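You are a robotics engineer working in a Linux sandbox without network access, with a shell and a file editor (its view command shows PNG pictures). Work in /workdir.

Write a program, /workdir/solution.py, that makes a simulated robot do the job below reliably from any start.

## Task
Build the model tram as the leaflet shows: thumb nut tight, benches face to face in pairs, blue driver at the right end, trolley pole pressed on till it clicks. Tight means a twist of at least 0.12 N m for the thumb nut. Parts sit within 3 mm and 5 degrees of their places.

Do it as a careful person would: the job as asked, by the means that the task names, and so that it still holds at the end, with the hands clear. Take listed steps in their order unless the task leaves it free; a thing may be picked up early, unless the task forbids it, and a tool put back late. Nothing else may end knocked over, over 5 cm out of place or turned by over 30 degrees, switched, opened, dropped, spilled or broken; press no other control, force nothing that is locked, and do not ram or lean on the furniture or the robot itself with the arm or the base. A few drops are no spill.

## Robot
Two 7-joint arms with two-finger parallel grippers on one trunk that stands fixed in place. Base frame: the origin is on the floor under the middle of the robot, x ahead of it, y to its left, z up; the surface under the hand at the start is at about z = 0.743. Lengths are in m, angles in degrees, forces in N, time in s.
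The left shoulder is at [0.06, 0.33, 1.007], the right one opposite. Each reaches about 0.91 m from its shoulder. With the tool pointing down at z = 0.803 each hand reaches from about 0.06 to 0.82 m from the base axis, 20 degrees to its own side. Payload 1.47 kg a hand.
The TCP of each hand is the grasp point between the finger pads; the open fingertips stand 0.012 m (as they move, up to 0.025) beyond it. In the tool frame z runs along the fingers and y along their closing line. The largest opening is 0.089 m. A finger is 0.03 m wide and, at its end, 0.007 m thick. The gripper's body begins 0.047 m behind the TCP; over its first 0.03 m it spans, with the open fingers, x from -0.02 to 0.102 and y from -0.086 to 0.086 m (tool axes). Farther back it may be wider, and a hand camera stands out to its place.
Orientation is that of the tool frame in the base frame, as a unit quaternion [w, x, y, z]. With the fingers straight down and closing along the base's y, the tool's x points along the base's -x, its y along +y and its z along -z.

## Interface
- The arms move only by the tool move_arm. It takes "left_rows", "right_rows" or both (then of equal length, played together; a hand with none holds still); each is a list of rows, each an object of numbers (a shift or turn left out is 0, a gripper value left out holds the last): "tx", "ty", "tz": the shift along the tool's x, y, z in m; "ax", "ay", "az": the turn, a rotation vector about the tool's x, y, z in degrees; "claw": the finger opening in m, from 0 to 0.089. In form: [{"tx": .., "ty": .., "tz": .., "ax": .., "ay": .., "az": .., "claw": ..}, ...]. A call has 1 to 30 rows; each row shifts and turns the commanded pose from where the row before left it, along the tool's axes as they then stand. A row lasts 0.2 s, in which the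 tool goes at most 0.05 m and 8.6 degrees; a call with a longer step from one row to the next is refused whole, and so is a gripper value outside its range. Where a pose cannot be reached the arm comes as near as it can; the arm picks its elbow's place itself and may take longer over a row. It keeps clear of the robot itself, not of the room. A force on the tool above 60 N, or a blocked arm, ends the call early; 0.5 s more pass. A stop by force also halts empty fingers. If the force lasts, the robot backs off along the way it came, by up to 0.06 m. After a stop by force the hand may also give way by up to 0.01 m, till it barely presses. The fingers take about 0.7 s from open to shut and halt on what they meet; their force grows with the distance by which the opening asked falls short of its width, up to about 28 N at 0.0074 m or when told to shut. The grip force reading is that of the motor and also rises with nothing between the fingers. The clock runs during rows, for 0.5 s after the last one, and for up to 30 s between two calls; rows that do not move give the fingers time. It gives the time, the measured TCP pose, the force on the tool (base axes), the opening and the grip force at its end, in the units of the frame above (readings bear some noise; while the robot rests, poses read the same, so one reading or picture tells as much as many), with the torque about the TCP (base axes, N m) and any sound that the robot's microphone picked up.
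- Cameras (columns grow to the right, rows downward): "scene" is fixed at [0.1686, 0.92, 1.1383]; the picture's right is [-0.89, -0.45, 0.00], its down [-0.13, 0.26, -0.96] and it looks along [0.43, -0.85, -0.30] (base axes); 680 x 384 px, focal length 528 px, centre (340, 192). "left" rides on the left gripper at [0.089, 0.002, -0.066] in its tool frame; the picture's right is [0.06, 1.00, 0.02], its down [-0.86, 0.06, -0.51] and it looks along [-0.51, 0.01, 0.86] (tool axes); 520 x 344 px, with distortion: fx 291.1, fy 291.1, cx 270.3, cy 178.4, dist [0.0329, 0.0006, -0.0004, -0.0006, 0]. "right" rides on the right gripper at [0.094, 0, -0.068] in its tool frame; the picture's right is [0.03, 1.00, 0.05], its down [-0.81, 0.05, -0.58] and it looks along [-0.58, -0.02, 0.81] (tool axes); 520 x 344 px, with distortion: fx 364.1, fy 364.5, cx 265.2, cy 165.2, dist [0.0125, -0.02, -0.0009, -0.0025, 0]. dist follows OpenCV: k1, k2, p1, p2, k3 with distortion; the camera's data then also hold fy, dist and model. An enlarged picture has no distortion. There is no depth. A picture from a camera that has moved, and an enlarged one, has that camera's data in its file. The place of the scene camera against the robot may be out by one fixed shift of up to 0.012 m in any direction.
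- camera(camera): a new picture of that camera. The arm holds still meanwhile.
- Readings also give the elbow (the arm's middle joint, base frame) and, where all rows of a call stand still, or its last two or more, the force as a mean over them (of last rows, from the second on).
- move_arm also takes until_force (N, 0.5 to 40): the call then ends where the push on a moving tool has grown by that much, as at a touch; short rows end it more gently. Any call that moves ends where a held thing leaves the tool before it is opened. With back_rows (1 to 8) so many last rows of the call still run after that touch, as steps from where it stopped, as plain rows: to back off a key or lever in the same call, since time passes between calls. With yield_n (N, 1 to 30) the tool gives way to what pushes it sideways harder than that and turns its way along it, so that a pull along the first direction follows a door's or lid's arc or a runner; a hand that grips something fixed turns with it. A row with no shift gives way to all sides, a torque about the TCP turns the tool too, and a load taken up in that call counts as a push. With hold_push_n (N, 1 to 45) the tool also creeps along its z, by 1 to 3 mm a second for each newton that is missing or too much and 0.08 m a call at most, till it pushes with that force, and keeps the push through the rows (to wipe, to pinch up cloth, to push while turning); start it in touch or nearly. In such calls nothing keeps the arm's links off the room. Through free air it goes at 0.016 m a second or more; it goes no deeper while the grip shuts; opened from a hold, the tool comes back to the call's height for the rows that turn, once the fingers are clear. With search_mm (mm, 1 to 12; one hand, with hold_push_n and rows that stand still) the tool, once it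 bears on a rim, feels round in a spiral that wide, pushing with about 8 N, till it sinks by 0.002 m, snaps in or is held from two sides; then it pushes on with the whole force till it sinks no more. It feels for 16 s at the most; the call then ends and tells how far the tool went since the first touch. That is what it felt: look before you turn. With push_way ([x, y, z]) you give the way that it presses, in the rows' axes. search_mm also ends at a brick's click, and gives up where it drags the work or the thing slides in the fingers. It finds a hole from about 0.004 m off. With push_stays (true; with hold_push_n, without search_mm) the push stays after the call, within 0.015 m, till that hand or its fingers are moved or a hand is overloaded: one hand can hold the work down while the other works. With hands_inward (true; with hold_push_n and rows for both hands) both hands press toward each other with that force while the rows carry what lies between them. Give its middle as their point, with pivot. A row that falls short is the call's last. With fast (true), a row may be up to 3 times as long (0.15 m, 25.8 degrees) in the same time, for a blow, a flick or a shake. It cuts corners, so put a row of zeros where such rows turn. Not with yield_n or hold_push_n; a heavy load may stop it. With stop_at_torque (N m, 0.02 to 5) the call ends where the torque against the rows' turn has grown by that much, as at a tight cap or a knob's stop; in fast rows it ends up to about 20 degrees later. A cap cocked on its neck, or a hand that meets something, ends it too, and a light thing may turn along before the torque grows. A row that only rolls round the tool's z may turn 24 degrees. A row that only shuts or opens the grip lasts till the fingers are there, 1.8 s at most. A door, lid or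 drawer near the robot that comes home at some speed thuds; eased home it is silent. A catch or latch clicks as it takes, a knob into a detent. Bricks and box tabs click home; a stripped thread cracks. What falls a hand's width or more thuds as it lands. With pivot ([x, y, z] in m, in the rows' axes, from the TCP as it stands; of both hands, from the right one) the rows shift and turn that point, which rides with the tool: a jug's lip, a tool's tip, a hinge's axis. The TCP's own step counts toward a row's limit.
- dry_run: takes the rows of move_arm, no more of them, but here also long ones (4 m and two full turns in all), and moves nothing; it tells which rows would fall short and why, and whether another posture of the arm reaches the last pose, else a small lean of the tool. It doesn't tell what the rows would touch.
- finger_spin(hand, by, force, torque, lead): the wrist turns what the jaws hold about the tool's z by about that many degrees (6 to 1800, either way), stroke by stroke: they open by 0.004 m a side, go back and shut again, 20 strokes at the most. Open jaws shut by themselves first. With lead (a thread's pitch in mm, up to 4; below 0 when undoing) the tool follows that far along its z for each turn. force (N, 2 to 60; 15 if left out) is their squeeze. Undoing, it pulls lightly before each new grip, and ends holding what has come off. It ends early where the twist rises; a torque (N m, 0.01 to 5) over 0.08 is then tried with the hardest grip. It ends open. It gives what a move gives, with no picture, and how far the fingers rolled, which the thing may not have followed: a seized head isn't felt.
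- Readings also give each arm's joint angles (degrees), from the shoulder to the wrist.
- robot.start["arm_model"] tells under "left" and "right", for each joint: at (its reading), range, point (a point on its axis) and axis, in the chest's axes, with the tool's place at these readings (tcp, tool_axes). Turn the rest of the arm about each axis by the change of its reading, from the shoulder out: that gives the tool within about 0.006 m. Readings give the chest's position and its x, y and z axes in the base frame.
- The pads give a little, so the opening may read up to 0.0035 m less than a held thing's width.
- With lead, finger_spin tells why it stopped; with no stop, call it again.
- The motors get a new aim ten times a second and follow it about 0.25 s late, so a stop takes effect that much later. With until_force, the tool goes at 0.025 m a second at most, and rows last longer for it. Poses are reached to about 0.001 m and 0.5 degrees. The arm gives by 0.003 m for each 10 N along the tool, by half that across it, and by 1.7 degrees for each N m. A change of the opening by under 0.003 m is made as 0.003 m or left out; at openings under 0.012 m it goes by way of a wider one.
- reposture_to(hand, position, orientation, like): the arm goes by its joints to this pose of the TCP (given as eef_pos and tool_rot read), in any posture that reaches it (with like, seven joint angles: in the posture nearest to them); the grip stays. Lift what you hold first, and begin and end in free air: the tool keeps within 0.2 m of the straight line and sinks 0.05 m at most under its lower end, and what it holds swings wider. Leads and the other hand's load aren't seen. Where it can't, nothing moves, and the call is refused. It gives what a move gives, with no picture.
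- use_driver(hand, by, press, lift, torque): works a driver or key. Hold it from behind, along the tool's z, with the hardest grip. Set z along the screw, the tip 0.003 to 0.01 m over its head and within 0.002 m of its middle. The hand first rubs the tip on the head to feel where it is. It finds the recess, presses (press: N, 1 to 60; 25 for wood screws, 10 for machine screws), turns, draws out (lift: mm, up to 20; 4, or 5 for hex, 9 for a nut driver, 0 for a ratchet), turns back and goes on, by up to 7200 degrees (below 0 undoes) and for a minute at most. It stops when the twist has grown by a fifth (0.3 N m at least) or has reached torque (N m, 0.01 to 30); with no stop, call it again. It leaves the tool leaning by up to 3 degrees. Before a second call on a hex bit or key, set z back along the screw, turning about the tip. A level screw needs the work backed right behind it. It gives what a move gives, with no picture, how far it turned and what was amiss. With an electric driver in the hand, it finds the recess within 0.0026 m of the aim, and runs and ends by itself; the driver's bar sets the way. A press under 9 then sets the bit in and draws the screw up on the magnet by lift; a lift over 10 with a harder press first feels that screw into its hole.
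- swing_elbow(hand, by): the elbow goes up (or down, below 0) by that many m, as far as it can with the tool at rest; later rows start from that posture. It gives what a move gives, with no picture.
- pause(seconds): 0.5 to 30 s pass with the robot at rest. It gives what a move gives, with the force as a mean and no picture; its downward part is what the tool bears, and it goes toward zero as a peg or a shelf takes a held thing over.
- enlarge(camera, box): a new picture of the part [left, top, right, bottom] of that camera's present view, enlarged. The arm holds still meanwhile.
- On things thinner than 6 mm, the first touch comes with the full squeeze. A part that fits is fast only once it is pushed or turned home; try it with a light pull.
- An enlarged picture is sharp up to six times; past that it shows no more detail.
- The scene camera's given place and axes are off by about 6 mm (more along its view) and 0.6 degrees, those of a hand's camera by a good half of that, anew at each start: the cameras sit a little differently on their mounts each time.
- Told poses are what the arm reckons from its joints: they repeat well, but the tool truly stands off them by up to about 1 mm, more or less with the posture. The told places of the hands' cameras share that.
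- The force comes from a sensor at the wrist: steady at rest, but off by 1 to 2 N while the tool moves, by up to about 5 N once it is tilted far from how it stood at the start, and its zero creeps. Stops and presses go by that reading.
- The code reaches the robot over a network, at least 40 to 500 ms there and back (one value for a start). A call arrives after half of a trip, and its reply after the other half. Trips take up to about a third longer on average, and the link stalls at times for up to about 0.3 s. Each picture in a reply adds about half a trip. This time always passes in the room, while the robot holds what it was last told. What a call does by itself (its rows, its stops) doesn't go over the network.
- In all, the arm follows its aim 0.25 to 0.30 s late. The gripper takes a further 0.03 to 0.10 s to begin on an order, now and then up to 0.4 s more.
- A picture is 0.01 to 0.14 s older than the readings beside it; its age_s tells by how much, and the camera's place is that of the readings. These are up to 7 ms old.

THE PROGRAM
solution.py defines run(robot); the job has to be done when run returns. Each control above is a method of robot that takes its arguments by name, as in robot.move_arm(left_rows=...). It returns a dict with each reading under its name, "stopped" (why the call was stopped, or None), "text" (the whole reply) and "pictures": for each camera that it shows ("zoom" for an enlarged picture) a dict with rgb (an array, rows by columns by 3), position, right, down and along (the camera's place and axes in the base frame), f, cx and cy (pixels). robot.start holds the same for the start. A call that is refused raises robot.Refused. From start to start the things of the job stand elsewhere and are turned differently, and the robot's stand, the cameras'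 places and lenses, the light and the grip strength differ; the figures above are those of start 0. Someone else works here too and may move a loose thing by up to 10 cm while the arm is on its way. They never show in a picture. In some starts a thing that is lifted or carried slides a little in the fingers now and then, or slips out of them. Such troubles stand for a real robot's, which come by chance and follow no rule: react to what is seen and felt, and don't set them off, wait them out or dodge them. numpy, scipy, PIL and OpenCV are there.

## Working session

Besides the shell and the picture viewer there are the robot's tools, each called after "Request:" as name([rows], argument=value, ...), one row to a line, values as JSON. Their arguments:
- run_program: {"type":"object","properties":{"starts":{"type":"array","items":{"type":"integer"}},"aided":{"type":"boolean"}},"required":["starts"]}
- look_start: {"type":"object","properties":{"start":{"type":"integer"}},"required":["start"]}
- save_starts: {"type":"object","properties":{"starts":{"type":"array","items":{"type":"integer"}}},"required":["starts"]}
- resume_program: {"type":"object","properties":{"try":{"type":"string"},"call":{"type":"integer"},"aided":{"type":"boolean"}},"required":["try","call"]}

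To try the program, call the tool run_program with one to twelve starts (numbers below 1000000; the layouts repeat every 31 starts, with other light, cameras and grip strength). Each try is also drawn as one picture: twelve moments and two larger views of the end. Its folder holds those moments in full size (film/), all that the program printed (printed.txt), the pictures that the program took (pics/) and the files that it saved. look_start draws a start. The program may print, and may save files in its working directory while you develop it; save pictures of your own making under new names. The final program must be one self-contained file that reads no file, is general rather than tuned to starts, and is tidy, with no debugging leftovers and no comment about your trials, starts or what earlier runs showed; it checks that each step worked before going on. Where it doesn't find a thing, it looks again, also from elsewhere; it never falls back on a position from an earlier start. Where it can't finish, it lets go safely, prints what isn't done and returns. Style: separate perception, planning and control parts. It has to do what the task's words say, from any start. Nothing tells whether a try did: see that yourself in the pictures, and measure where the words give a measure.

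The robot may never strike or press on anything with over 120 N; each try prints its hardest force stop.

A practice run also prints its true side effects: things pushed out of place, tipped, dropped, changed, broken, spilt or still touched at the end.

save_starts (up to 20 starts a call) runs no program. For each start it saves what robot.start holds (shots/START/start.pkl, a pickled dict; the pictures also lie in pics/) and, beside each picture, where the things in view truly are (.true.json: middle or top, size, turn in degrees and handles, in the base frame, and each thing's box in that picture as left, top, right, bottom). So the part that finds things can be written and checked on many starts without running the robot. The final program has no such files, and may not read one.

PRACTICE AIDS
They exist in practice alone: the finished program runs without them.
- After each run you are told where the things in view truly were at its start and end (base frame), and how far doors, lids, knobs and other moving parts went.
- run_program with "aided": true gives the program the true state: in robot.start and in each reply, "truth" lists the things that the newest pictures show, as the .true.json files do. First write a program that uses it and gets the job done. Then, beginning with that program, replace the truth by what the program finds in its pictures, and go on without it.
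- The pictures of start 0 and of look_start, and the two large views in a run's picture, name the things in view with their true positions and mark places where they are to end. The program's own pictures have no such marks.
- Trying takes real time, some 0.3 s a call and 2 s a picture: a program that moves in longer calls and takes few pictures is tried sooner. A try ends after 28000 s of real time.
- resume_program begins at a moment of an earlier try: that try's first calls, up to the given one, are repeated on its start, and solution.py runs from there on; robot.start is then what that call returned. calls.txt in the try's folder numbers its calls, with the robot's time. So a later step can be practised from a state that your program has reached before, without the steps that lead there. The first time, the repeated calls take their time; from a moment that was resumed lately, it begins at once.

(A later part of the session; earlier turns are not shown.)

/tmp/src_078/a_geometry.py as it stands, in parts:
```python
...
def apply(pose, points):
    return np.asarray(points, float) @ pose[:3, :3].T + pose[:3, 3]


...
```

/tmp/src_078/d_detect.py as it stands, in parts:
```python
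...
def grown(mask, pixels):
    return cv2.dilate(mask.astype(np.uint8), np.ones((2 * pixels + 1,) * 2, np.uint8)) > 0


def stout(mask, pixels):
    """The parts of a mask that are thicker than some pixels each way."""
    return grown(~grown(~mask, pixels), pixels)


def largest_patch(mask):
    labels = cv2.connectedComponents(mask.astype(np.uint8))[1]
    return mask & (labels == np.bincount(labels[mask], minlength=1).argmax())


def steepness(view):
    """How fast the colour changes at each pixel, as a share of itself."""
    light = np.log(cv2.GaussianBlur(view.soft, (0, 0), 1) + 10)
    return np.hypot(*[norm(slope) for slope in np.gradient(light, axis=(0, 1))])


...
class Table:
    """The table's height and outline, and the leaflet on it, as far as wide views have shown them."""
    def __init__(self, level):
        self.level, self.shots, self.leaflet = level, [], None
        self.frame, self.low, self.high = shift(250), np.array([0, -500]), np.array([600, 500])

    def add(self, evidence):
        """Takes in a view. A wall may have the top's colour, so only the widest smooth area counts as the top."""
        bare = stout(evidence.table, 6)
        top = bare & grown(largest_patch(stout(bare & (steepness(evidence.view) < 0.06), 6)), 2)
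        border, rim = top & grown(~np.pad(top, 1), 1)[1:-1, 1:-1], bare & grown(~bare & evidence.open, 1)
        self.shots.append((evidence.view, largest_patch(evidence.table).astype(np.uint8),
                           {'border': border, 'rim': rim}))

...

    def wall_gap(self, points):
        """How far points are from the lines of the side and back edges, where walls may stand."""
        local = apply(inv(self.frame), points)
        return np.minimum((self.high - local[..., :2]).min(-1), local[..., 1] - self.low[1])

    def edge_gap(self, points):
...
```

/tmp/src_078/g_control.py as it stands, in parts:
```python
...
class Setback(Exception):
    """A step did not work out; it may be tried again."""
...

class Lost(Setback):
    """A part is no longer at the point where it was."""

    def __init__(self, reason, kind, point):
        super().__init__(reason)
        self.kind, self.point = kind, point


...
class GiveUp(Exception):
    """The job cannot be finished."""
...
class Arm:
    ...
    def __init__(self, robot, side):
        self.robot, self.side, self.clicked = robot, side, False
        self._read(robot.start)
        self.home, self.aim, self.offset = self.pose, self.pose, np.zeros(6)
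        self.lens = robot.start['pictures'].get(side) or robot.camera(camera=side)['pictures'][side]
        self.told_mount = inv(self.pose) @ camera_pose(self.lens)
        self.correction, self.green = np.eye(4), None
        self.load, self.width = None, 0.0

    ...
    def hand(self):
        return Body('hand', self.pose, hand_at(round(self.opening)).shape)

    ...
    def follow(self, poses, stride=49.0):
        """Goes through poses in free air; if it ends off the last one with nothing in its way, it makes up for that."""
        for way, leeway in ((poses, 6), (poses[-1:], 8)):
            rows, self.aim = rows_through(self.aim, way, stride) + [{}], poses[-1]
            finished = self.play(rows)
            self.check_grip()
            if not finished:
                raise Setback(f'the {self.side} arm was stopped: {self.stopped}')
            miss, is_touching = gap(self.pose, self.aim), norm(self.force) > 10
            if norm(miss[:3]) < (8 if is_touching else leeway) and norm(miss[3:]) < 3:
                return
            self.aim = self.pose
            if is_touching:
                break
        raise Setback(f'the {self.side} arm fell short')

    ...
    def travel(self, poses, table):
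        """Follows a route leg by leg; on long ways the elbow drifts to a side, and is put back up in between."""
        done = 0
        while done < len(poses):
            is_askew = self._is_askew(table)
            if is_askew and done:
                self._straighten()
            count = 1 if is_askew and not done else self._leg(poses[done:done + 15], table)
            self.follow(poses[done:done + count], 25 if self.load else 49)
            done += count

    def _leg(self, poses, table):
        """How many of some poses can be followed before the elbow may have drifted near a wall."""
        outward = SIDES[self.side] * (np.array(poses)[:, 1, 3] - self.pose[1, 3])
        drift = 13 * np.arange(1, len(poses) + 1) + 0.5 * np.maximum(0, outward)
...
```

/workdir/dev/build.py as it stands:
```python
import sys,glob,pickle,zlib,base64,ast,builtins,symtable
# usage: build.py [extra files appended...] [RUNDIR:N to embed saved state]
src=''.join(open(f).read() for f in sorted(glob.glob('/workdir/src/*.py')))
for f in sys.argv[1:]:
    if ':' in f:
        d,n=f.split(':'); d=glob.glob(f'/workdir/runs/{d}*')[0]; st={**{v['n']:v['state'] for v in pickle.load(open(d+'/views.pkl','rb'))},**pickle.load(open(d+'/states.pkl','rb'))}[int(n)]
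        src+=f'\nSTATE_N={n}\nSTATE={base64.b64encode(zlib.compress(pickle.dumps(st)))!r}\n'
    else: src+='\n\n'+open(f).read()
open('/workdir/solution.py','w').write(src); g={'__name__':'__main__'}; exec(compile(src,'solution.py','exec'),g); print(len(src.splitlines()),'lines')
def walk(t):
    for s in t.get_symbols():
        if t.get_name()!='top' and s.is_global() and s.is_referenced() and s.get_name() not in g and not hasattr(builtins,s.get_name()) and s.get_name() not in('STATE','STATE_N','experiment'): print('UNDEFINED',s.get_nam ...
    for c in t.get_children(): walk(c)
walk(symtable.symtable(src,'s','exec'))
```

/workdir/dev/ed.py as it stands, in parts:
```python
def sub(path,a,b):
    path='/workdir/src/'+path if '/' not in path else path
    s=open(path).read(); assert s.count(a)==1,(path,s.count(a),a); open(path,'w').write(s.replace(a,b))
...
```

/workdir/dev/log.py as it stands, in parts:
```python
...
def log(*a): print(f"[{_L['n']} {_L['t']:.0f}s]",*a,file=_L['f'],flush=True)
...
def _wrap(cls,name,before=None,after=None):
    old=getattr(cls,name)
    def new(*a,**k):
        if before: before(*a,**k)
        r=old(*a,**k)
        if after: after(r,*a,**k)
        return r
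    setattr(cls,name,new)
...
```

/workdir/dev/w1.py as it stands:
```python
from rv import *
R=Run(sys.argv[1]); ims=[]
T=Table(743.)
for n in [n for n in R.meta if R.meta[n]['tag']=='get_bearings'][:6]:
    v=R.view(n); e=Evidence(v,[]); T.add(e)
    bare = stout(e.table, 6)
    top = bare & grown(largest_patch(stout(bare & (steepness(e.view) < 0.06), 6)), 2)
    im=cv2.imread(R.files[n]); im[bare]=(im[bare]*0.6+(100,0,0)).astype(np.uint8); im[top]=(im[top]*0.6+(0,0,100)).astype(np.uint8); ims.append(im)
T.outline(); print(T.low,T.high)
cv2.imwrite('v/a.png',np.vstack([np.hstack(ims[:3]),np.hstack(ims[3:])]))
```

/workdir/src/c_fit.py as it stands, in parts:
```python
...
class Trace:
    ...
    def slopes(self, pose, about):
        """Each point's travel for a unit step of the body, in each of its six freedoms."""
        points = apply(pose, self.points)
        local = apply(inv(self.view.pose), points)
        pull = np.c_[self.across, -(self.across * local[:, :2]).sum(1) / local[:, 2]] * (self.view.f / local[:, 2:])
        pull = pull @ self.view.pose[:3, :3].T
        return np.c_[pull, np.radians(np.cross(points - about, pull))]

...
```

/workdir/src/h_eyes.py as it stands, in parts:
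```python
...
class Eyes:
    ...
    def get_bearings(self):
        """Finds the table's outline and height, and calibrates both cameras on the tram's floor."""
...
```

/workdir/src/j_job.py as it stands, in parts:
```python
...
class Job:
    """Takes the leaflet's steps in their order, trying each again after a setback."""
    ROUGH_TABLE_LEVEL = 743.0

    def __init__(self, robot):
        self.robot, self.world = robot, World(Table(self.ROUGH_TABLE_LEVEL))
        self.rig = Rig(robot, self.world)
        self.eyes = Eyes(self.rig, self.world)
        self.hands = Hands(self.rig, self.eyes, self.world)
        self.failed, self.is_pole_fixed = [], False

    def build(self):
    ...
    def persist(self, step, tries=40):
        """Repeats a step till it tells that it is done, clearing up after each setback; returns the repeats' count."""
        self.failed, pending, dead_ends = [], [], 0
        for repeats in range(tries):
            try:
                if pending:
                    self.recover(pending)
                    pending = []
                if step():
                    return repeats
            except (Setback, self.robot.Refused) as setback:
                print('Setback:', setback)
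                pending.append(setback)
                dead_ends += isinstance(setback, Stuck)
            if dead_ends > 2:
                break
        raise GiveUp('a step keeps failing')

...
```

```bash
cd /workdir && grep -E "CAL|fingertips|SETBACK|INSPECTED|HEIGHT bench|swivel|pushed|spun|PLAN.*pole|END" runs/088_start228/log.txt | cut -c1-170 | grep -v spun; grep spun runs/088_start228/log.txt | tail -2 | cut -c1-200; grep -n "class World" -A 22 src/*.py | cut -d- -f3-; grep -n "suppress\|except " src/*.py
```

```text
[94 120s]     fit _find_fingertips finger q=0.79 n=454 [ 0.51 -1.54  0.19 -0.    0.    0.  ]
[96 121s]     fit _find_fingertips finger q=0.83 n=381 [ 0.37 -1.48  0.19 -0.    0.    0.  ]
[98 122s]     fit _find_fingertips finger q=0.84 n=294 [ 0.22 -1.48  0.14 -0.    0.    0.  ]
[99 124s] CAL right 733.4 [-3.5  -0.91  2.52 -0.57  0.39 -0.37]
[128 162s]     fit _find_fingertips finger q=0.76 n=335 [-0.01  0.29 -0.36 -0.   -0.   -0.  ]
[130 164s]     fit _find_fingertips finger q=0.81 n=212 [-0.44  0.27 -1.11 -0.   -0.    0.  ]
[132 165s]     fit _find_fingertips finger q=0.86 n=218 [-0.8   0.26 -0.76 -0.   -0.    0.  ]
[133 167s] CAL left 736.78 [-0.16  1.35 -0.09  0.48 -0.1   0.55]
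[370 544s] SETBACK the left wheelset does not go in 1
[431 650s] SETBACK the cab is not where it was 1
[474 722s] SETBACK the wheelset slipped out of the fingers 1
[503 765s] INSPECTED 1 []
[521 795s] SETBACK the right wheelset slid too far in the fingers 1
[561 860s] INSPECTED 1 []
[690 1064s]    < pushed 14 ([-6.6, 3.8, 14.2], 0.7758)
[782 1227s]   HEIGHT bench 1 -0.11 F [ 0.4 -0.1 -0.2] T [ 0.    0.13 -0.02] off [ 0.6   0.15 -0.11]
[810 1271s]   HEIGHT bench 2 0.18 F [-0.5 -0.3  0.9] T [-0.01 -0.07  0.  ] off [ 0.45 -0.09  0.18]
[840 1319s]   HEIGHT bench 3 -0.38 F [ 0.7  0.1 -0.1] T [-0.01  0.18 -0.03] off [ 0.6   0.74 -0.38]
[917 1454s]   HEIGHT bench 4 2.54 F [0.  1.9 1.9] T [ 0.03 -0.15 -0.02] off [ 0.86 -0.42  2.54]
[1029 1625s] SETBACK the side slipped out of the fingers 1
[1089 1736s] SETBACK the fingers did not close on the side 1
[1292 2044s] INSPECTED 10 []
[1383 2188s] PLAN trolley pole right pole [ 751. -395.  743.] cost 24.4 w24.0 lean 18 up [0.2 1.  0. ] [ 780. -549.  747.] [0.2 1.  0. ] to 17
[1401 2233s] PLAN trolley pole right pole [ 761. -520.  743.] cost 14.5 w2.5 lean 38 up [0.2 1.  0. ] handover [731. -98. 806.]
[1417 2255s] SETBACK the pole slipped out of the fingers 1
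[1438 2284s] PLAN trolley pole right pole [ 705. -521.  760.] cost 0.0 w24 lean 0 up [0. 0. 1.] seat
[1452 2309s]     swivel -1.1716668707680895e-16 to place 0.07677712174089556
[1456 2313s]     swivel -3.249939337270659 to place -3.633273735075359
[1466 2327s]     swivel -0.49999999980203114 to place -3.3086264543072255
[1466 2327s] SETBACK the trolley pole points aside 1
[1466 2327s] INSPECTED 1 []
[1466 2327s] PLAN trolley pole left pole [583. -89. 879.] cost 0.0 w24 lean 0 up [0. 0. 1.] seat
[1484 2350s]     swivel 1.0115230843046743e-15 to place 0.8074671933718616
[1488 2354s]     swivel -2.6001775301934795e-16 to place -0.4098159602793306
[1510 2384s]     swivel 8.002447208791141e-16 to place 0.10633417287649904
[1532 2415s]     swivel 0.7499999997214523 to place 4.192423547346072
[1532 2415s] SETBACK the trolley pole points aside 1
[1532 2415s] INSPECTED 1 []
[1532 2415s] PLAN trolley pole left pole [585. -90. 883.] cost 0.0 w24 lean 0 up [0. 0. 1.] seat
[1545 2428s]     swivel 5.131135993800919e-16 to place 0.16601203866955447
[1549 2432s]     swivel -4.0554715553752304e-17 to place 0.3364837968367567
[1555 2440s]     swivel -0.4999999998787183 to place -0.12165849794563158
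[1563 2454s]    < pushed 12 ([-2.8, 3.1, 11.8], 0.8954)
[1564 2457s]    < pushed 1 ([0.3, 0.5, 1.4], 0.8959)
[1586 2479s] INSPECTED 4 []
[1598 2505s] END real 2220 cpu 232 elbow (171, 'left', 148) MB 485
[737 1157s]     spun [589.8 -63.  819. ] 19.2 [-0.1  1.7  0.8] [0.2 0.4 0.7] [-0.01 -0.17  0.18] -117.2 None [-5.6, 3.1, 13.9]
[738 1158s]     spun [589.8 -63.  819. ] 19.6 [0.2 0.4 0.7] [1.1 0.1 0.8] [-0.02 -0.07  0.24] -120.7 None [-5.6, 3.3, 13.9]
src/f_plan.py:12:class World:
    """What is believed of the table: the loose things on it, and the parts built in, by seat name."""

    def __init__(self, table):
        self.table, self.loose, self.model = table, [], {}
        self.reserved, self.unchecked = [], []

    def bodies(self, but=None):
        return [body for body in [*self.loose, *self.model.values(), self.table.leaflet] if body and body is not but]

    def known(self, but=None):
        return [body for body in self.bodies(but) if body.kind != 'stray']

    def terrain(self, but=None):
        return Terrain(self.table, self.bodies(but))

    def of_kind(self, kind):
        return [body for body in self.loose if body.kind == kind]

    def movable(self):
        return [body for body in self.loose if body.kind not in FIXTURES]

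    def is_on_model(self, body):
src/g_control.py:183:        with contextlib.suppress(self.robot.Refused):
src/h_eyes.py:22:            with contextlib.suppress(Setback):
src/i_hands.py:222:            with contextlib.suppress(Setback):
src/i_hands.py:224:        with contextlib.suppress(Setback):
src/i_hands.py:248:            with contextlib.suppress(Setback):
src/j_job.py:49:            except (Setback, self.robot.Refused) as setback:
src/j_job.py:171:                with contextlib.suppress(Setback, self.robot.Refused):
src/j_job.py:176:            with contextlib.suppress(Setback, self.robot.Refused):
src/j_job.py:188:    except Exception as reason:  # whatever ends the build, the hands still have to let go and come clear
```

```bash
cd /workdir/dev && cat > ed9.py <<'E'
from ed import sub
sub('d_detect.py','''        self.level, self.shots, self.leaflet = level, [], None
''','''        self.level, self.shots, self.leaflet, self.felt_walls = level, [], None, []
''')
sub('d_detect.py','''        bare = stout(evidence.table, 6)
        top = bare & grown(largest_patch(stout(bare & (steepness(evidence.view) < 0.06), 6)), 2)
''','''        bare, slopes = stout(evidence.table, 6), steepness(evidence.view)
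        grain = np.median(slopes[bare]) if bare.any() else 0.0
        top = bare & grown(largest_patch(stout(bare & (slopes < np.clip(2.5 * grain, 0.015, 0.06)), 6)), 2)
''')
sub('d_detect.py','''    def wall_gap(self, points):
        """How far points are from the lines of the side and back edges, where walls may stand."""
        local = apply(inv(self.frame), points)
        return np.minimum((self.high - local[..., :2]).min(-1), local[..., 1] - self.low[1])
''','''    def note_bump(self, points):
        """Takes in that a hand with some points was stopped: high up and far out, a wall stands right beyond them."""
        reach = points.mean(0) - X * 400
        outward = max((self.frame[:3, :3] @ way for way in (X, Y, -Y)), key=lambda way: reach @ way)
        if reach @ outward > 350 and points[:, 2].min() > self.level + 80:
            self.felt_walls.append((outward, (points @ outward).max()))

    def wall_gap(self, points):
        """How far points are from the lines of the side and back edges, where walls may stand."""
        local = apply(inv(self.frame), points)
        return np.min([(self.high - local[..., :2]).min(-1), local[..., 1] - self.low[1],
                       *[distance - np.asarray(points) @ outward for outward, distance in self.felt_walls]], 0)
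''')
sub('g_control.py','''class Lost(Setback):''','''class Bumped(Setback):
    """An arm was stopped where its way was taken to be free."""


class Lost(Setback):''')
sub('g_control.py','''        self.robot, self.side, self.clicked = robot, side, False
''','''        self.robot, self.side, self.clicked, self.bumps = robot, side, False, 0
''')
sub('g_control.py','''                raise Setback(f'the {self.side} arm was stopped: {self.stopped}')
''','''                self.bumps += 1
                raise Bumped(f'the {self.side} arm was stopped: {self.stopped}')
''')
sub('g_control.py','''            self.follow(poses[done:done + count], 25 if self.load else 49)
''','''            try:
                self.follow(poses[done:done + count], 25 if self.load else 49)
            except Bumped:
                table.note_bump(self.hand.hull)
                raise
''')
sub('j_job.py','''            if dead_ends > 2:
''','''            if sum(arm.bumps for arm in self.rig.arms.values()) >= self.MOST_BUMPS:
                raise GiveUp('the arms keep running into something')
            if dead_ends > 2:
''')
sub('j_job.py','''    ROUGH_TABLE_LEVEL = 743.0
''','''    ROUGH_TABLE_LEVEL, MOST_BUMPS = 743.0, 4
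''')
E
python3 ed9.py; grep -n "^X, Y\|^X,\| Y, Z = " ../src/a_geometry.py; grep -h "arm was stopped" ../runs/0[5-8]*/printed.txt | grep -v "passed its limit" | cut -c1-170 | sort | uniq -c | sort -rn | head; grep -c "arm was stopped" ../runs/0[5-8]*/printed.txt | grep -v ":0"
cat > e6.py <<'E'


def _old_add(self, evidence):
    bare = stout(evidence.table, 6)
    top = bare & grown(largest_patch(stout(bare & (steepness(evidence.view) < 0.06), 6)), 2)
    border, rim = top & grown(~np.pad(top, 1), 1)[1:-1, 1:-1], bare & grown(~bare & evidence.open, 1)
    self.shots.append((evidence.view, largest_patch(evidence.table).astype(np.uint8), {'border': border, 'rim': rim}))
Table.add=_old_add
_wrap(Table,'note_bump',after=lambda r,t,p: log('BUMP',p.mean(0),p[:,2].min(),t.felt_walls))
Job.build=lambda j: j.persist(lambda: j.eyes.get_bearings() or True)
E
cd .. && python3 dev/build.py dev/log.py dev/e6.py
```

```text
26:X, Y, Z = np.eye(3)
      1 Setback: the right arm was stopped: stopped in row 15 (right hand): the arm was blocked (forearm on something outside); the commanded pose is now the measured one
      1 Setback: the left arm was stopped: stopped in row 9 (right hand): the held thing left the tool; the commanded pose is now the measured one
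../runs/070_start211/printed.txt:1
../runs/070_start214/printed.txt:1
../runs/088_start234/printed.txt:40
3549 lines
```

Request:
resume_program(try="088_start234", call=2)

```text
start 234: the program ran to its end; ended at 278 s after 202 calls; force stops 1, the hardest at 60 N; side effects: none; picture: runs/089_start234/film.png
truly, at the start (base frame, m): cobbled plinth middle [0.605, 0.105, 0.771], turned -89.0 degrees; wheelset middle [0.544, 0.577, 0.75], turned 107.0 degrees; wheelset middle [0.456, -0.32, 0.75], turned -82.0 degrees; tram truck middle [0.392, 0.367, 0.752], turned 108.0 degrees; tram floor middle [0.424, 0.072, 0.743], turned -106.0 degrees; tram bench middle [0.495, -0.206, 0.754], turned -20.0 degrees; tram bench middle [0.461, -0.139, 0.754], turned -23.0 degrees; tram bench middle [0.62, 0.516, 0.754], turned 129.0 degrees; tram bench middle [0.406, -0.233, 0.754], turned 46.0 degrees; driver figure middle [0.462, -0.059, 0.759], turned 147.0 degrees; passenger figure middle [0.39, -0.082, 0.759], turned -122.0 degrees; tram side middle [0.482, 0.353, 0.771], turned -103.0 degrees; tram side middle [0.524, 0.343, 0.771], turned 77.0 degrees; tram cab middle [0.705, 0.089, 0.767], turned -115.0 degrees; tram cab middle [0.445, -0.258, 0.767], turned -4.0 degrees; tram roof middle [0.84, 0.343, 0.755], turned -177.0 degrees
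truly, at the end (base frame, m): cobbled plinth middle [0.605, 0.105, 0.771], turned -89.0 degrees; wheelset middle [0.544, 0.577, 0.75], turned 107.0 degrees; wheelset middle [0.456, -0.32, 0.75], turned -82.0 degrees; tram truck middle [0.392, 0.367, 0.752], turned 108.0 degrees; tram floor middle [0.424, 0.072, 0.743], turned -106.0 degrees; tram bench middle [0.495, -0.206, 0.754], turned -20.0 degrees; tram bench middle [0.461, -0.139, 0.754], turned -23.0 degrees; tram bench middle [0.62, 0.516, 0.754], turned 129.0 degrees; tram bench middle [0.406, -0.233, 0.754], turned 46.0 degrees; driver figure middle [0.462, -0.059, 0.759], turned 147.0 degrees; passenger figure middle [0.39, -0.082, 0.759], turned -122.0 degrees; tram side middle [0.482, 0.353, 0.771], turned -103.0 degrees; tram side middle [0.524, 0.343, 0.771], turned 77.0 degrees; tram cab middle [0.705, 0.089, 0.767], turned -115.0 degrees; tram cab middle [0.445, -0.258, 0.767], turned -4.0 degrees; tram roof middle [0.84, 0.343, 0.755], turned -177.0 degrees
Setback: the right arm was stopped: stopped in row 7 (right hand): the force on the tool passed its limit at 60 N (the readings are from after the stop); the commanded pose is now the measured one
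Not done: left wheelset, right wheelset, truck, floor, thumb nut, bench 1, bench 2, bench 3, bench 4, driver, passenger, near side, far side, right cab, left cab, roof, right destination box, left destination box, trolley pole, pressing the trolley pole on
```

```bash
cd /workdir && grep -E "BUMP|SETBACK|TABLE|CAL|END|Trace" $(ls -d runs/089*)/log.txt | cut -c1-220
```

```text
[63 82s] TABLE 1.0 [336.18  46.2 ] [    0.  -1253.9] [991.92 707.46] [921.92  50.05 887.5 ]
[94 122s] CAL right 739.26 [ 2.12 -0.74  0.19 -0.26  0.16 -0.14]
[97 128s] BUMP [ 288.48 -510.83 1077.71] 953.3508338859369 [(array([ 0.02, -1.  ,  0.  ]), np.float64(612.411457180795))]
[97 128s] SETBACK the right arm was stopped: stopped in row 7 (right hand): the force on the tool passed its limit at 60 N (the readings are from after the stop); the commanded pose is now the measured one 1
[130 178s] TABLE 0.5 [335.9   39.35] [    0.   -1243.09] [994.19 718.72] [921.75  49.74 887.5 ]
[159 214s] CAL right 739.25 [ 2.08 -0.82  0.21 -0.26  0.18 -0.17]
[191 254s] CAL left 739.35 [-2.61 -0.4  -3.34  0.11 -0.01 -0.09]
[191 254s] TABLE 1.0 [334.68  51.81] [    0.   -1271.21] [1000.39  705.01] [922.99  51.   883.8 ]
[202 278s] END real 169 cpu 10 elbow (208, 'right', 125) MB 264
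```

```bash
cd /workdir && python3 dev/build.py && awk 'length>120{print FILENAME": "FNR}' solution.py; python3 -m pyflakes solution.py 2>&1 | head; grep -nE "open\(|pickle|imwrite|truth|start[0-9]|TODO|debug" solution.py | head; grep -n "print(" solution.py; python3 -c "import solution"; cp solution.py /tmp/solution_090.py; rm -rf /tmp/src_090; cp -r src /tmp/src_090; cd dev && python3 w1.py 088_start234 && python3 w1.py 089_start234; df -h /workdir | tail -1
```

```text
3439 lines
python3.13: No module named pyflakes
1979:        return itertools.islice((plan for plan in by_cost(plans) if self._is_open(plan.goal)), 3)
1988:    def _is_open(self, pose):
3297:                print('Setback:', setback)
3430:        print('Not done: ' + ', '.join(missing) if missing else 'The tram is built.')
3438:        print('Giving up:', repr(reason))
[   0.  -599.6] [751.33 687.19]
[   0.   -579.99] [752.4  705.55]
/dev/vda        252G   12G   70G  15% /
```

Request:
run_program(starts=[235,236,237,238,239,240,241,242,243,244,265])

```text
start 235: the program ran to its end; ended at 3312 s after 1591 calls; force stops 0; side effects: tram roof on the floor; picture: runs/090_start235/film.png
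truly, at the start (base frame, m): cobbled plinth middle [0.721, -0.012, 0.772], turned -110.0 degrees; wheelset middle [0.456, -0.457, 0.751], turned -142.0 degrees; wheelset middle [0.834, -0.409, 0.751], turned 167.0 degrees; tram truck middle [0.519, 0.103, 0.753], turned 166.0 degrees; tram floor middle [0.577, -0.088, 0.744], turned 90.0 degrees; tram bench middle [0.498, -0.312, 0.754], turned 171.0 degrees; tram bench middle [0.452, -0.166, 0.754], turned 96.0 degrees; tram bench middle [0.718, -0.259, 0.754], turned -161.0 degrees; tram bench middle [0.607, -0.567, 0.754], turned -33.0 degrees; driver figure middle [0.649, -0.229, 0.759], turned 107.0 degrees; passenger figure middle [0.515, -0.393, 0.759], turned 144.0 degrees; tram side middle [0.6, 0.213, 0.772], turned -93.0 degrees; tram side middle [0.644, 0.21, 0.772], turned 87.0 degrees; tram cab middle [0.727, -0.201, 0.768], turned -95.0 degrees; tram cab middle [0.897, -0.344, 0.768], turned 36.0 degrees; tram roof middle [0.734, 0.288, 0.755], turned -101.0 degrees
truly, at the end (base frame, m): cobbled plinth middle [0.56, -0.1, 0.772], turned -96.0 degrees; tram truck middle [0.56, -0.101, 0.777], turned 84.0 degrees; tram floor middle [0.561, -0.101, 0.788], turned 84.0 degrees; tram bench middle [0.558, -0.126, 0.801], turned -96.0 degrees; tram bench middle [0.566, -0.048, 0.801], turned -96.0 degrees; tram bench middle [0.555, -0.155, 0.801], turned 84.0 degrees; tram bench middle [0.563, -0.078, 0.801], turned 84.0 degrees; driver figure middle [0.553, -0.175, 0.806], turned -14.0 degrees; passenger figure middle [0.568, -0.027, 0.806], turned -142.0 degrees; tram side middle [0.54, -0.099, 0.815], turned -96.0 degrees; tram side middle [0.582, -0.103, 0.815], turned 84.0 degrees; tram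 cab middle [0.55, -0.196, 0.815], turned -96.0 degrees; tram cab middle [0.57, -0.007, 0.815], turned 84.0 degrees; tram roof middle [0.459, 0.672, 0.014], turned -8.0 degrees; destination box middle [0.513, 0.25, 0.748], turned -30.0 degrees; destination box middle [0.619, 0.082, 0.748], turned -73.0 degrees
Setback: the roof slipped out of the fingers
Setback: no roof can be found
Setback: no roof can be found
Setback: no roof can be found
Giving up: GiveUp('a step keeps failing')
Not done: roof, right destination box, left destination box, trolley pole, pressing the trolley pole on

start 236: the program ran to its end; ended at 1582 s after 1025 calls; force stops 0; side effects: none; picture: runs/090_start236/film.png
truly, at the start (base frame, m): cobbled plinth middle [0.714, 0.104, 0.769], turned -89.0 degrees; wheelset middle [0.487, -0.142, 0.748], turned -26.0 degrees; wheelset middle [0.463, -0.036, 0.748], turned -174.0 degrees; tram truck middle [0.661, 0.31, 0.75], turned 106.0 degrees; tram floor middle [0.498, 0.142, 0.741], turned -87.0 degrees; tram bench middle [0.411, -0.038, 0.752], turned -98.0 degrees; tram bench middle [0.43, 0.594, 0.752], turned 30.0 degrees; tram bench middle [0.466, 0.354, 0.752], turned -96.0 degrees; tram bench middle [0.518, -0.333, 0.752], turned -48.0 degrees; driver figure middle [0.711, -0.051, 0.757], turned -94.0 degrees; passenger figure middle [0.526, -0.108, 0.757], turned -60.0 degrees; tram side middle [0.551, 0.458, 0.769], turned -87.0 degrees; tram side middle [0.595, 0.461, 0.769], turned 93.0 degrees; tram cab middle [0.593, -0.103, 0.765], turned 93.0 degrees; tram cab middle [0.413, 0.09, 0.765], turned -160.0 degrees; tram roof middle [0.785, 0.512, 0.753], turned -27.0 degrees
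truly, at the end (base frame, m): cobbled plinth middle [0.621, 0.079, 0.769], turned -104.0 degrees; wheelset middle [0.63, 0.11, 0.765], turned 76.0 degrees; tram truck middle [0.621, 0.079, 0.774], turned -105.0 degrees; tram floor middle [0.621, 0.079, 0.785], turned -105.0 degrees; tram bench middle [0.628, 0.101, 0.799], turned 75.0 degrees; tram bench middle [0.615, 0.055, 0.799], turned -105.0 degrees; tram bench middle [0.636, 0.13, 0.799], turned -105.0 degrees; tram bench middle [0.608, 0.027, 0.799], turned 75.0 degrees; driver figure middle [0.603, 0.007, 0.804], turned -94.0 degrees; passenger figure middle [0.641, 0.15, 0.804], turned 9.0 degrees; tram side middle [0.601, 0.084, 0.812], turned -105.0 degrees; tram side middle [0.641, 0.073, 0.812], turned 75.0 degrees; tram cab middle [0.646, 0.171, 0.812], turned 75.0 degrees; tram cab middle [0.597, -0.014, 0.812], turned -105.0 degrees; tram roof middle [0.622, 0.078, 0.85], turned -105.0 degrees; destination box middle [0.598, -0.013, 0.851], turned 75.0 degrees
The tram is built.

start 237: the program ran to its end; ended at 2012 s after 1136 calls; force stops 0; side effects: none; picture: runs/090_start237/film.png
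truly, at the start (base frame, m): cobbled plinth middle [0.673, 0.034, 0.764], turned -77.0 degrees; wheelset middle [0.476, -0.351, 0.743], turned -172.0 degrees; wheelset middle [0.438, 0.583, 0.743], turned -161.0 degrees; tram truck middle [0.407, 0.326, 0.745], turned 159.0 degrees; tram floor middle [0.459, 0.148, 0.736], turned -80.0 degrees; tram bench middle [0.477, -0.101, 0.746], turned 30.0 degrees; tram bench middle [0.419, -0.227, 0.746], turned 3.0 degrees; tram bench middle [0.637, -0.19, 0.746], turned 88.0 degrees; tram bench middle [0.563, -0.247, 0.746], turned 176.0 degrees; driver figure middle [0.63, -0.369, 0.752], turned 159.0 degrees; passenger figure middle [0.54, -0.101, 0.752], turned 1.0 degrees; tram side middle [0.495, 0.396, 0.764], turned -79.0 degrees; tram side middle [0.538, 0.404, 0.764], turned 101.0 degrees; tram cab middle [0.468, -0.024, 0.76], turned -81.0 degrees; tram cab middle [0.578, -0.177, 0.76], turned -157.0 degrees; tram roof middle [0.728, 0.415, 0.747], turned 102.0 degrees
truly, at the end (base frame, m): cobbled plinth middle [0.601, 0.035, 0.764], turned -78.0 degrees; wheelset middle [0.608, 0.004, 0.76], turned 102.0 degrees; tram truck middle [0.601, 0.034, 0.769], turned 103.0 degrees; tram floor middle [0.601, 0.034, 0.78], turned 102.0 degrees; tram bench middle [0.59, 0.086, 0.793], turned -78.0 degrees; tram bench middle [0.596, 0.057, 0.793], turned 102.0 degrees; tram bench middle [0.606, 0.011, 0.793], turned -78.0 degrees; tram bench middle [0.612, -0.018, 0.793], turned 102.0 degrees; passenger figure middle [0.586, 0.106, 0.799], turned 110.0 degrees; tram side middle [0.581, 0.03, 0.807], turned -78.0 degrees; tram side middle [0.622, 0.038, 0.807], turned 102.0 degrees; tram cab middle [0.621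, -0.059, 0.807], turned -78.0 degrees; tram cab middle [0.581, 0.127, 0.807], turned 102.0 degrees; tram roof middle [0.602, 0.035, 0.844], turned -78.0 degrees; destination box middle [0.582, 0.127, 0.845], turned 102.0 degrees; destination box middle [0.622, -0.057, 0.845], turned -78.0 degrees
Setback: the side slipped out of the fingers
The tram is built.

start 238: the program ran to its end; ended at 1893 s after 1076 calls; force stops 0; side effects: none; picture: runs/090_start238/film.png
truly, at the start (base frame, m): cobbled plinth middle [0.68, -0.065, 0.775], turned 8.0 degrees; wheelset middle [0.53, -0.18, 0.754], turned 143.0 degrees; wheelset middle [0.634, 0.445, 0.754], turned -37.0 degrees; tram truck middle [0.676, 0.096, 0.756], turned -159.0 degrees; tram floor middle [0.502, 0.088, 0.747], turned -104.0 degrees; tram bench middle [0.492, -0.34, 0.757], turned -25.0 degrees; tram bench middle [0.583, -0.391, 0.757], turned 81.0 degrees; tram bench middle [0.51, -0.255, 0.757], turned 158.0 degrees; tram bench middle [0.422, -0.221, 0.757], turned -46.0 degrees; driver figure middle [0.454, -0.153, 0.763], turned 22.0 degrees; passenger figure middle [0.744, -0.337, 0.763], turned -61.0 degrees; tram side middle [0.56, 0.325, 0.775], turned -103.0 degrees; tram side middle [0.603, 0.316, 0.775], turned 77.0 degrees; tram cab middle [0.432, 0.057, 0.771], turned -10.0 degrees; tram cab middle [0.458, -0.083, 0.771], turned -111.0 degrees; tram roof middle [0.824, 0.379, 0.758], turned -134.0 degrees
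truly, at the end (base frame, m): cobbled plinth middle [0.618, 0.042, 0.775], turned 83.0 degrees; wheelset middle [0.624, 0.074, 0.771], turned -98.0 degrees; wheelset middle [0.614, 0.011, 0.771], turned 82.0 degrees; tram truck middle [0.619, 0.043, 0.78], turned -98.0 degrees; tram floor middle [0.619, 0.043, 0.791], turned 82.0 degrees; tram bench middle [0.623, 0.066, 0.804], turned 82.0 degrees; tram bench middle [0.612, -0.01, 0.804], turned 82.0 degrees; tram bench middle [0.627, 0.097, 0.804], turned -98.0 degrees; tram bench middle [0.616, 0.019, 0.804], turned -98.0 degrees; driver figure middle [0.63, 0.117, 0.81], turned 55.0 degrees; passenger figure middle [0.609, -0.03, 0.81], turned -146.0 degrees; tram side middle [0.64, 0.04, 0.818], turned 82.0 degrees; tram side middle [0.598, 0.046, 0.818], turned -98.0 degrees; tram cab middle [0.632, 0.138, 0.818], turned 82.0 degrees; tram cab middle [0.606, -0.051, 0.818], turned -98.0 degrees; tram roof middle [0.619, 0.042, 0.855], turned -98.0 degrees
Setback: the trolley pole slid too far in the fingers
The tram is built.

start 239: the program ran to its end; ended at 1694 s after 990 calls; force stops 0; side effects: none; picture: runs/090_start239/film.png
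truly, at the start (base frame, m): cobbled plinth middle [0.611, -0.007, 0.774], turned -87.0 degrees; wheelset middle [0.435, -0.266, 0.753], turned 176.0 degrees; wheelset middle [0.517, -0.348, 0.753], turned 170.0 degrees; tram truck middle [0.463, 0.143, 0.755], turned -69.0 degrees; tram floor middle [0.459, -0.08, 0.746], turned -82.0 degrees; tram bench middle [0.586, -0.405, 0.757], turned 14.0 degrees; tram bench middle [0.673, 0.152, 0.757], turned -160.0 degrees; tram bench middle [0.429, -0.394, 0.757], turned -77.0 degrees; tram bench middle [0.63, 0.435, 0.757], turned 61.0 degrees; driver figure middle [0.518, -0.301, 0.762], turned -29.0 degrees; passenger figure middle [0.551, -0.199, 0.762], turned -79.0 degrees; tram side middle [0.627, 0.314, 0.774], turned -69.0 degrees; tram side middle [0.668, 0.33, 0.774], turned 111.0 degrees; tram cab middle [0.747, -0.261, 0.77], turned -20.0 degrees; tram cab middle [0.734, -0.09, 0.77], turned 81.0 degrees; tram roof middle [0.769, 0.089, 0.758], turned -95.0 degrees
truly, at the end (base frame, m): cobbled plinth middle [0.611, -0.008, 0.774], turned -87.0 degrees; wheelset middle [0.61, 0.023, 0.77], turned 93.0 degrees; tram truck middle [0.61, -0.009, 0.779], turned -87.0 degrees; tram floor middle [0.61, -0.009, 0.79], turned -87.0 degrees; tram bench middle [0.609, 0.015, 0.804], turned 93.0 degrees; tram bench middle [0.606, 0.045, 0.804], turned -87.0 degrees; tram bench middle [0.614, -0.063, 0.804], turned 94.0 degrees; tram bench middle [0.612, -0.033, 0.804], turned -86.0 degrees; driver figure middle [0.615, -0.083, 0.809], turned -131.0 degrees; passenger figure middle [0.606, 0.066, 0.809], turned 3.0 degrees; tram side middle [0.589, -0.01, 0.817], turned -87.0 degrees; tram side middle [0.631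, -0.008, 0.817], turned 93.0 degrees; tram cab middle [0.616, -0.104, 0.817], turned -87.0 degrees; tram cab middle [0.605, 0.086, 0.817], turned 93.0 degrees; tram roof middle [0.611, -0.008, 0.855], turned 93.0 degrees; destination box middle [0.605, 0.086, 0.856], turned 93.0 degrees
The tram is built.

start 240: the program ran to its end; ended at 2734 s after 1591 calls; force stops 0; side effects: none; picture: runs/090_start240/film.png
truly, at the start (base frame, m): cobbled plinth middle [0.642, 0.007, 0.778], turned 50.0 degrees; wheelset middle [0.777, -0.311, 0.757], turned -128.0 degrees; wheelset middle [0.674, 0.51, 0.757], turned 169.0 degrees; tram truck middle [0.525, 0.616, 0.759], turned 150.0 degrees; tram floor middle [0.469, 0.041, 0.75], turned -93.0 degrees; tram bench middle [0.404, -0.115, 0.761], turned -94.0 degrees; tram bench middle [0.392, -0.171, 0.761], turned 94.0 degrees; tram bench middle [0.442, -0.256, 0.761], turned -78.0 degrees; tram bench middle [0.398, 0.062, 0.761], turned 78.0 degrees; driver figure middle [0.505, -0.412, 0.766], turned 117.0 degrees; passenger figure middle [0.408, -0.343, 0.766], turned 5.0 degrees; tram side middle [0.562, 0.398, 0.778], turned -121.0 degrees; tram side middle [0.6, 0.376, 0.778], turned 59.0 degrees; tram cab middle [0.442, -0.19, 0.774], turned -32.0 degrees; tram cab middle [0.67, -0.151, 0.774], turned -88.0 degrees; tram roof middle [0.798, 0.407, 0.762], turned -124.0 degrees
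truly, at the end (base frame, m): cobbled plinth middle [0.608, 0.018, 0.778], turned 94.0 degrees; wheelset middle [0.61, -0.014, 0.774], turned 94.0 degrees; tram truck middle [0.608, 0.018, 0.783], turned 93.0 degrees; tram floor middle [0.608, 0.018, 0.794], turned -87.0 degrees; tram bench middle [0.609, -0.006, 0.808], turned -87.0 degrees; tram bench middle [0.605, 0.071, 0.808], turned -87.0 degrees; tram bench middle [0.607, 0.041, 0.808], turned 93.0 degrees; tram bench middle [0.611, -0.036, 0.808], turned 93.0 degrees; driver figure middle [0.604, 0.091, 0.813], turned -165.0 degrees; passenger figure middle [0.612, -0.056, 0.813], turned -103.0 degrees; tram side middle [0.629, 0.019, 0.821], turned 93.0 degrees; tram side middle [0.587, 0.017, 0.821], turned -87.0 degrees; tram cab middle [0.602, 0.113, 0.821], turned 93.0 degrees; tram cab middle [0.614, -0.077, 0.821], turned -87.0 degrees; tram roof middle [0.608, 0.017, 0.859], turned 93.0 degrees; destination box middle [0.614, -0.077, 0.86], turned -87.0 degrees
Setback: the side slipped out of the fingers
Setback: the roof slipped out of the fingers
Setback: the box slipped out of the fingers
Setback: the left arm has no way to its goal
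Setback: the left arm has no way to its goal
Setback: the right arm fell short
Setback: the pole slipped out of the fingers
Setback: the pole slipped out of the fingers
Setback: the pole does not sit right in the fingers
Setback: the left arm was stopped: stopped in row 1 (right hand): the held thing left the tool; the commanded pose is now the measured one
Setback: the pole slipped out of the fingers
Setback: the pole slipped out of the fingers
The tram is built.

start 241: the program ran to its end; ended at 1343 s after 792 calls; force stops 0; side effects: none; picture: runs/090_start241/film.png
truly, at the start (base frame, m): cobbled plinth middle [0.692, 0.045, 0.763], turned -106.0 degrees; wheelset middle [0.729, -0.198, 0.742], turned 41.0 degrees; wheelset middle [0.598, -0.316, 0.742], turned 5.0 degrees; tram truck middle [0.534, 0.281, 0.744], turned -86.0 degrees; tram floor middle [0.488, 0.088, 0.735], turned -98.0 degrees; tram bench middle [0.509, -0.092, 0.745], turned 146.0 degrees; tram bench middle [0.633, -0.147, 0.745], turned -123.0 degrees; tram bench middle [0.623, 0.406, 0.745], turned -25.0 degrees; tram bench middle [0.528, -0.303, 0.745], turned 99.0 degrees; driver figure middle [0.676, -0.146, 0.751], turned -156.0 degrees; passenger figure middle [0.528, -0.149, 0.751], turned -81.0 degrees; tram side middle [0.609, 0.285, 0.763], turned -94.0 degrees; tram side middle [0.653, 0.282, 0.763], turned 86.0 degrees; tram cab middle [0.642, -0.391, 0.759], turned -95.0 degrees; tram cab middle [0.6, 0.111, 0.759], turned 4.0 degrees; tram roof middle [0.834, 0.366, 0.746], turned -55.0 degrees
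truly, at the end (base frame, m): cobbled plinth middle [0.62, 0.039, 0.763], turned -92.0 degrees; wheelset middle [0.621, 0.071, 0.759], turned 88.0 degrees; wheelset middle [0.621, -0.027, 0.759], turned 99.0 degrees; tram truck middle [0.534, 0.281, 0.744], turned -86.0 degrees; tram floor middle [0.488, 0.088, 0.735], turned -98.0 degrees; tram bench middle [0.509, -0.092, 0.745], turned 146.0 degrees; tram bench middle [0.633, -0.147, 0.745], turned -123.0 degrees; tram bench middle [0.623, 0.406, 0.745], turned -25.0 degrees; tram bench middle [0.528, -0.303, 0.745], turned 99.0 degrees; driver figure middle [0.676, -0.146, 0.751], turned -156.0 degrees; passenger figure middle [0.528, -0.149, 0.751], turned -81.0 degrees; tram side middle [0.609, 0.285, 0.763], turned -94.0 degrees; tram side middle [0.653, 0.282, 0.763], turned 86.0 degrees; tram cab middle [0.642, -0.391, 0.759], turned -95.0 degrees; tram cab middle [0.761, 0.28, 0.759], turned 0.0 degrees; tram roof middle [0.834, 0.366, 0.746], turned -55.0 degrees
Setback: the wheelset slipped out of the fingers
Setback: no wheelset can be found
Setback: no wheelset can be found
Setback: no wheelset can be found
Giving up: GiveUp('a step keeps failing')
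Not done: right wheelset, truck, floor, thumb nut, bench 1, bench 2, bench 3, bench 4, driver, passenger, near side, far side, right cab, left cab, roof, right destination box, left destination box, trolley pole, pressing the trolley pole on

start 242: the program ran to its end; ended at 1725 s after 1080 calls; force stops 0; side effects: none; picture: runs/090_start242/film.png
truly, at the start (base frame, m): cobbled plinth middle [0.662, 0.073, 0.771], turned 50.0 degrees; wheelset middle [0.603, 0.482, 0.75], turned -115.0 degrees; wheelset middle [0.644, -0.113, 0.75], turned -90.0 degrees; tram truck middle [0.436, 0.28, 0.752], turned 113.0 degrees; tram floor middle [0.428, 0.035, 0.743], turned -110.0 degrees; tram bench middle [0.452, -0.162, 0.754], turned 167.0 degrees; tram bench middle [0.522, -0.173, 0.754], turned 35.0 degrees; tram bench middle [0.574, -0.113, 0.754], turned 58.0 degrees; tram bench middle [0.347, -0.41, 0.754], turned -77.0 degrees; driver figure middle [0.413, -0.314, 0.759], turned -69.0 degrees; passenger figure middle [0.396, -0.194, 0.759], turned -78.0 degrees; tram side middle [0.585, 0.335, 0.771], turned -109.0 degrees; tram side middle [0.626, 0.321, 0.771], turned 71.0 degrees; tram cab middle [0.493, -0.291, 0.767], turned 0.0 degrees; tram cab middle [0.4, -0.241, 0.767], turned -47.0 degrees; tram roof middle [0.732, 0.34, 0.755], turned -108.0 degrees
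truly, at the end (base frame, m): cobbled plinth middle [0.559, 0.017, 0.771], turned 80.0 degrees; wheelset middle [0.553, -0.014, 0.767], turned -98.0 degrees; wheelset middle [0.565, 0.048, 0.767], turned -99.0 degrees; tram truck middle [0.559, 0.017, 0.776], turned 81.0 degrees; tram floor middle [0.559, 0.017, 0.787], turned -99.0 degrees; tram bench middle [0.556, -0.007, 0.801], turned -99.0 degrees; tram bench middle [0.551, -0.036, 0.801], turned 81.0 degrees; tram bench middle [0.563, 0.041, 0.801], turned 81.0 degrees; tram bench middle [0.568, 0.071, 0.801], turned -99.0 degrees; passenger figure middle [0.548, -0.056, 0.806], turned 75.0 degrees; tram side middle [0.58, 0.014, 0.814], turned 81.0 degrees; tram side middle [0.539, 0.021, 0.814], turned -99.0 degrees; tram cab middle [0.544, -0.077, 0.814], turned -99.0 degrees; tram cab middle [0.575, 0.111, 0.814], turned 81.0 degrees; tram roof middle [0.56, 0.017, 0.852], turned -99.0 degrees; destination box middle [0.545, -0.076, 0.853], turned -100.0 degrees
Setback: the passenger is not where it was
The tram is built.

start 243: the program ran to its end; ended at 1549 s after 989 calls; force stops 0; side effects: none; picture: runs/090_start243/film.png
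truly, at the start (base frame, m): cobbled plinth middle [0.619, -0.07, 0.777], turned 101.0 degrees; wheelset middle [0.42, -0.416, 0.756], turned -71.0 degrees; wheelset middle [0.507, -0.358, 0.756], turned -143.0 degrees; tram truck middle [0.454, 0.086, 0.758], turned -163.0 degrees; tram floor middle [0.495, -0.093, 0.749], turned -66.0 degrees; tram bench middle [0.417, -0.14, 0.76], turned -105.0 degrees; tram bench middle [0.431, -0.263, 0.76], turned -58.0 degrees; tram bench middle [0.559, 0.464, 0.76], turned 78.0 degrees; tram bench middle [0.375, 0.474, 0.76], turned -65.0 degrees; driver figure middle [0.557, -0.232, 0.765], turned -168.0 degrees; passenger figure middle [0.496, -0.26, 0.765], turned -129.0 degrees; tram side middle [0.503, 0.249, 0.777], turned -84.0 degrees; tram side middle [0.547, 0.254, 0.777], turned 96.0 degrees; tram cab middle [0.807, -0.342, 0.773], turned 26.0 degrees; tram cab middle [0.466, -0.308, 0.773], turned 93.0 degrees; tram roof middle [0.672, 0.389, 0.761], turned -5.0 degrees
truly, at the end (base frame, m): cobbled plinth middle [0.619, -0.069, 0.777], turned 100.0 degrees; tram truck middle [0.62, -0.068, 0.782], turned 100.0 degrees; tram floor middle [0.62, -0.068, 0.793], turned -80.0 degrees; tram bench middle [0.624, -0.092, 0.807], turned -80.0 degrees; tram bench middle [0.63, -0.121, 0.807], turned 100.0 degrees; tram bench middle [0.616, -0.045, 0.807], turned 100.0 degrees; tram bench middle [0.611, -0.016, 0.807], turned -80.0 degrees; driver figure middle [0.608, 0.004, 0.812], turned -79.0 degrees; passenger figure middle [0.632, -0.141, 0.812], turned 130.0 degrees; tram side middle [0.6, -0.072, 0.82], turned -80.0 degrees; tram side middle [0.641, -0.064, 0.82], turned 100.0 degrees; tram cab middle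 [0.636, -0.162, 0.82], turned -80.0 degrees; tram cab middle [0.603, 0.026, 0.82], turned 100.0 degrees; tram roof middle [0.62, -0.069, 0.858], turned -80.0 degrees; destination box middle [0.604, 0.024, 0.859], turned -80.0 degrees; destination box middle [0.637, -0.161, 0.859], turned -80.0 degrees
The tram is built.

start 244: the program ran to its end; ended at 1731 s after 1095 calls; force stops 0; side effects: none; picture: runs/090_start244/film.png
truly, at the start (base frame, m): cobbled plinth middle [0.677, 0.089, 0.778], turned 94.0 degrees; wheelset middle [0.536, 0.383, 0.757], turned 64.0 degrees; wheelset middle [0.637, -0.259, 0.757], turned 159.0 degrees; tram truck middle [0.492, 0.32, 0.759], turned 175.0 degrees; tram floor middle [0.509, 0.105, 0.75], turned 74.0 degrees; tram bench middle [0.549, -0.166, 0.761], turned 53.0 degrees; tram bench middle [0.6, -0.059, 0.761], turned -48.0 degrees; tram bench middle [0.646, 0.308, 0.761], turned -11.0 degrees; tram bench middle [0.547, -0.418, 0.761], turned -70.0 degrees; driver figure middle [0.64, -0.102, 0.766], turned 113.0 degrees; passenger figure middle [0.589, -0.202, 0.766], turned -176.0 degrees; tram side middle [0.598, 0.435, 0.778], turned -91.0 degrees; tram side middle [0.642, 0.435, 0.778], turned 89.0 degrees; tram cab middle [0.505, -0.323, 0.774], turned 97.0 degrees; tram cab middle [0.735, -0.085, 0.774], turned -30.0 degrees; tram roof middle [0.871, 0.404, 0.762], turned -23.0 degrees
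truly, at the end (base frame, m): cobbled plinth middle [0.646, 0.118, 0.778], turned 80.0 degrees; wheelset middle [0.64, 0.087, 0.774], turned -100.0 degrees; wheelset middle [0.651, 0.15, 0.774], turned 80.0 degrees; tram truck middle [0.647, 0.118, 0.783], turned -101.0 degrees; tram floor middle [0.647, 0.119, 0.794], turned 79.0 degrees; tram bench middle [0.636, 0.066, 0.808], turned 79.0 degrees; tram bench middle [0.643, 0.096, 0.808], turned -101.0 degrees; tram bench middle [0.651, 0.142, 0.808], turned 79.0 degrees; tram bench middle [0.657, 0.171, 0.808], turned -101.0 degrees; driver figure middle [0.66, 0.191, 0.813], turned -10.0 degrees; passenger figure middle [0.632, 0.047, 0.813], turned 65.0 degrees; tram side middle [0.625, 0.123, 0.822], turned -101.0 degrees; tram side middle [0.668, 0.115, 0.821], turned 79.0 degrees; tram cab middle [0.665, 0.212, 0.821], turned 79.0 degrees; tram cab middle [0.629, 0.025, 0.821], turned -101.0 degrees; tram roof middle [0.646, 0.118, 0.859], turned -101.0 degrees
The tram is built.

start 265: the program ran to its end; ended at 1879 s after 1079 calls; force stops 0; side effects: none; picture: runs/090_start265/film.png
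truly, at the start (base frame, m): cobbled plinth middle [0.605, 0.105, 0.771], turned -89.0 degrees; wheelset middle [0.544, 0.577, 0.75], turned 107.0 degrees; wheelset middle [0.456, -0.32, 0.75], turned -82.0 degrees; tram truck middle [0.392, 0.367, 0.752], turned 108.0 degrees; tram floor middle [0.424, 0.072, 0.743], turned -106.0 degrees; tram bench middle [0.495, -0.206, 0.754], turned -20.0 degrees; tram bench middle [0.461, -0.139, 0.754], turned -23.0 degrees; tram bench middle [0.62, 0.516, 0.754], turned 129.0 degrees; tram bench middle [0.406, -0.233, 0.754], turned 46.0 degrees; driver figure middle [0.462, -0.059, 0.759], turned 147.0 degrees; passenger figure middle [0.39, -0.082, 0.759], turned -122.0 degrees; tram side middle [0.482, 0.353, 0.771], turned -103.0 degrees; tram side middle [0.524, 0.343, 0.771], turned 77.0 degrees; tram cab middle [0.705, 0.089, 0.767], turned -115.0 degrees; tram cab middle [0.445, -0.258, 0.767], turned -4.0 degrees; tram roof middle [0.84, 0.343, 0.755], turned -177.0 degrees
truly, at the end (base frame, m): cobbled plinth middle [0.609, 0.103, 0.771], turned -89.0 degrees; wheelset middle [0.608, 0.135, 0.767], turned -89.0 degrees; tram truck middle [0.61, 0.103, 0.776], turned -89.0 degrees; tram floor middle [0.61, 0.103, 0.787], turned 91.0 degrees; tram bench middle [0.61, 0.08, 0.801], turned -89.0 degrees; tram bench middle [0.609, 0.127, 0.801], turned 91.0 degrees; tram bench middle [0.608, 0.157, 0.801], turned -89.0 degrees; tram bench middle [0.611, 0.05, 0.801], turned 91.0 degrees; driver figure middle [0.612, 0.03, 0.806], turned 44.0 degrees; tram side middle [0.589, 0.103, 0.814], turned -89.0 degrees; tram side middle [0.63, 0.104, 0.814], turned 91.0 degrees; tram cab middle [0.607, 0.198, 0.814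], turned 92.0 degrees; tram cab middle [0.612, 0.008, 0.814], turned -89.0 degrees; tram roof middle [0.61, 0.103, 0.852], turned 92.0 degrees; destination box middle [0.608, 0.197, 0.853], turned -88.0 degrees; destination box middle [0.613, 0.009, 0.853], turned 91.0 degrees
Setback: the left arm has no way to its goal
Setback: the box is not where it was
The tram is built.
```

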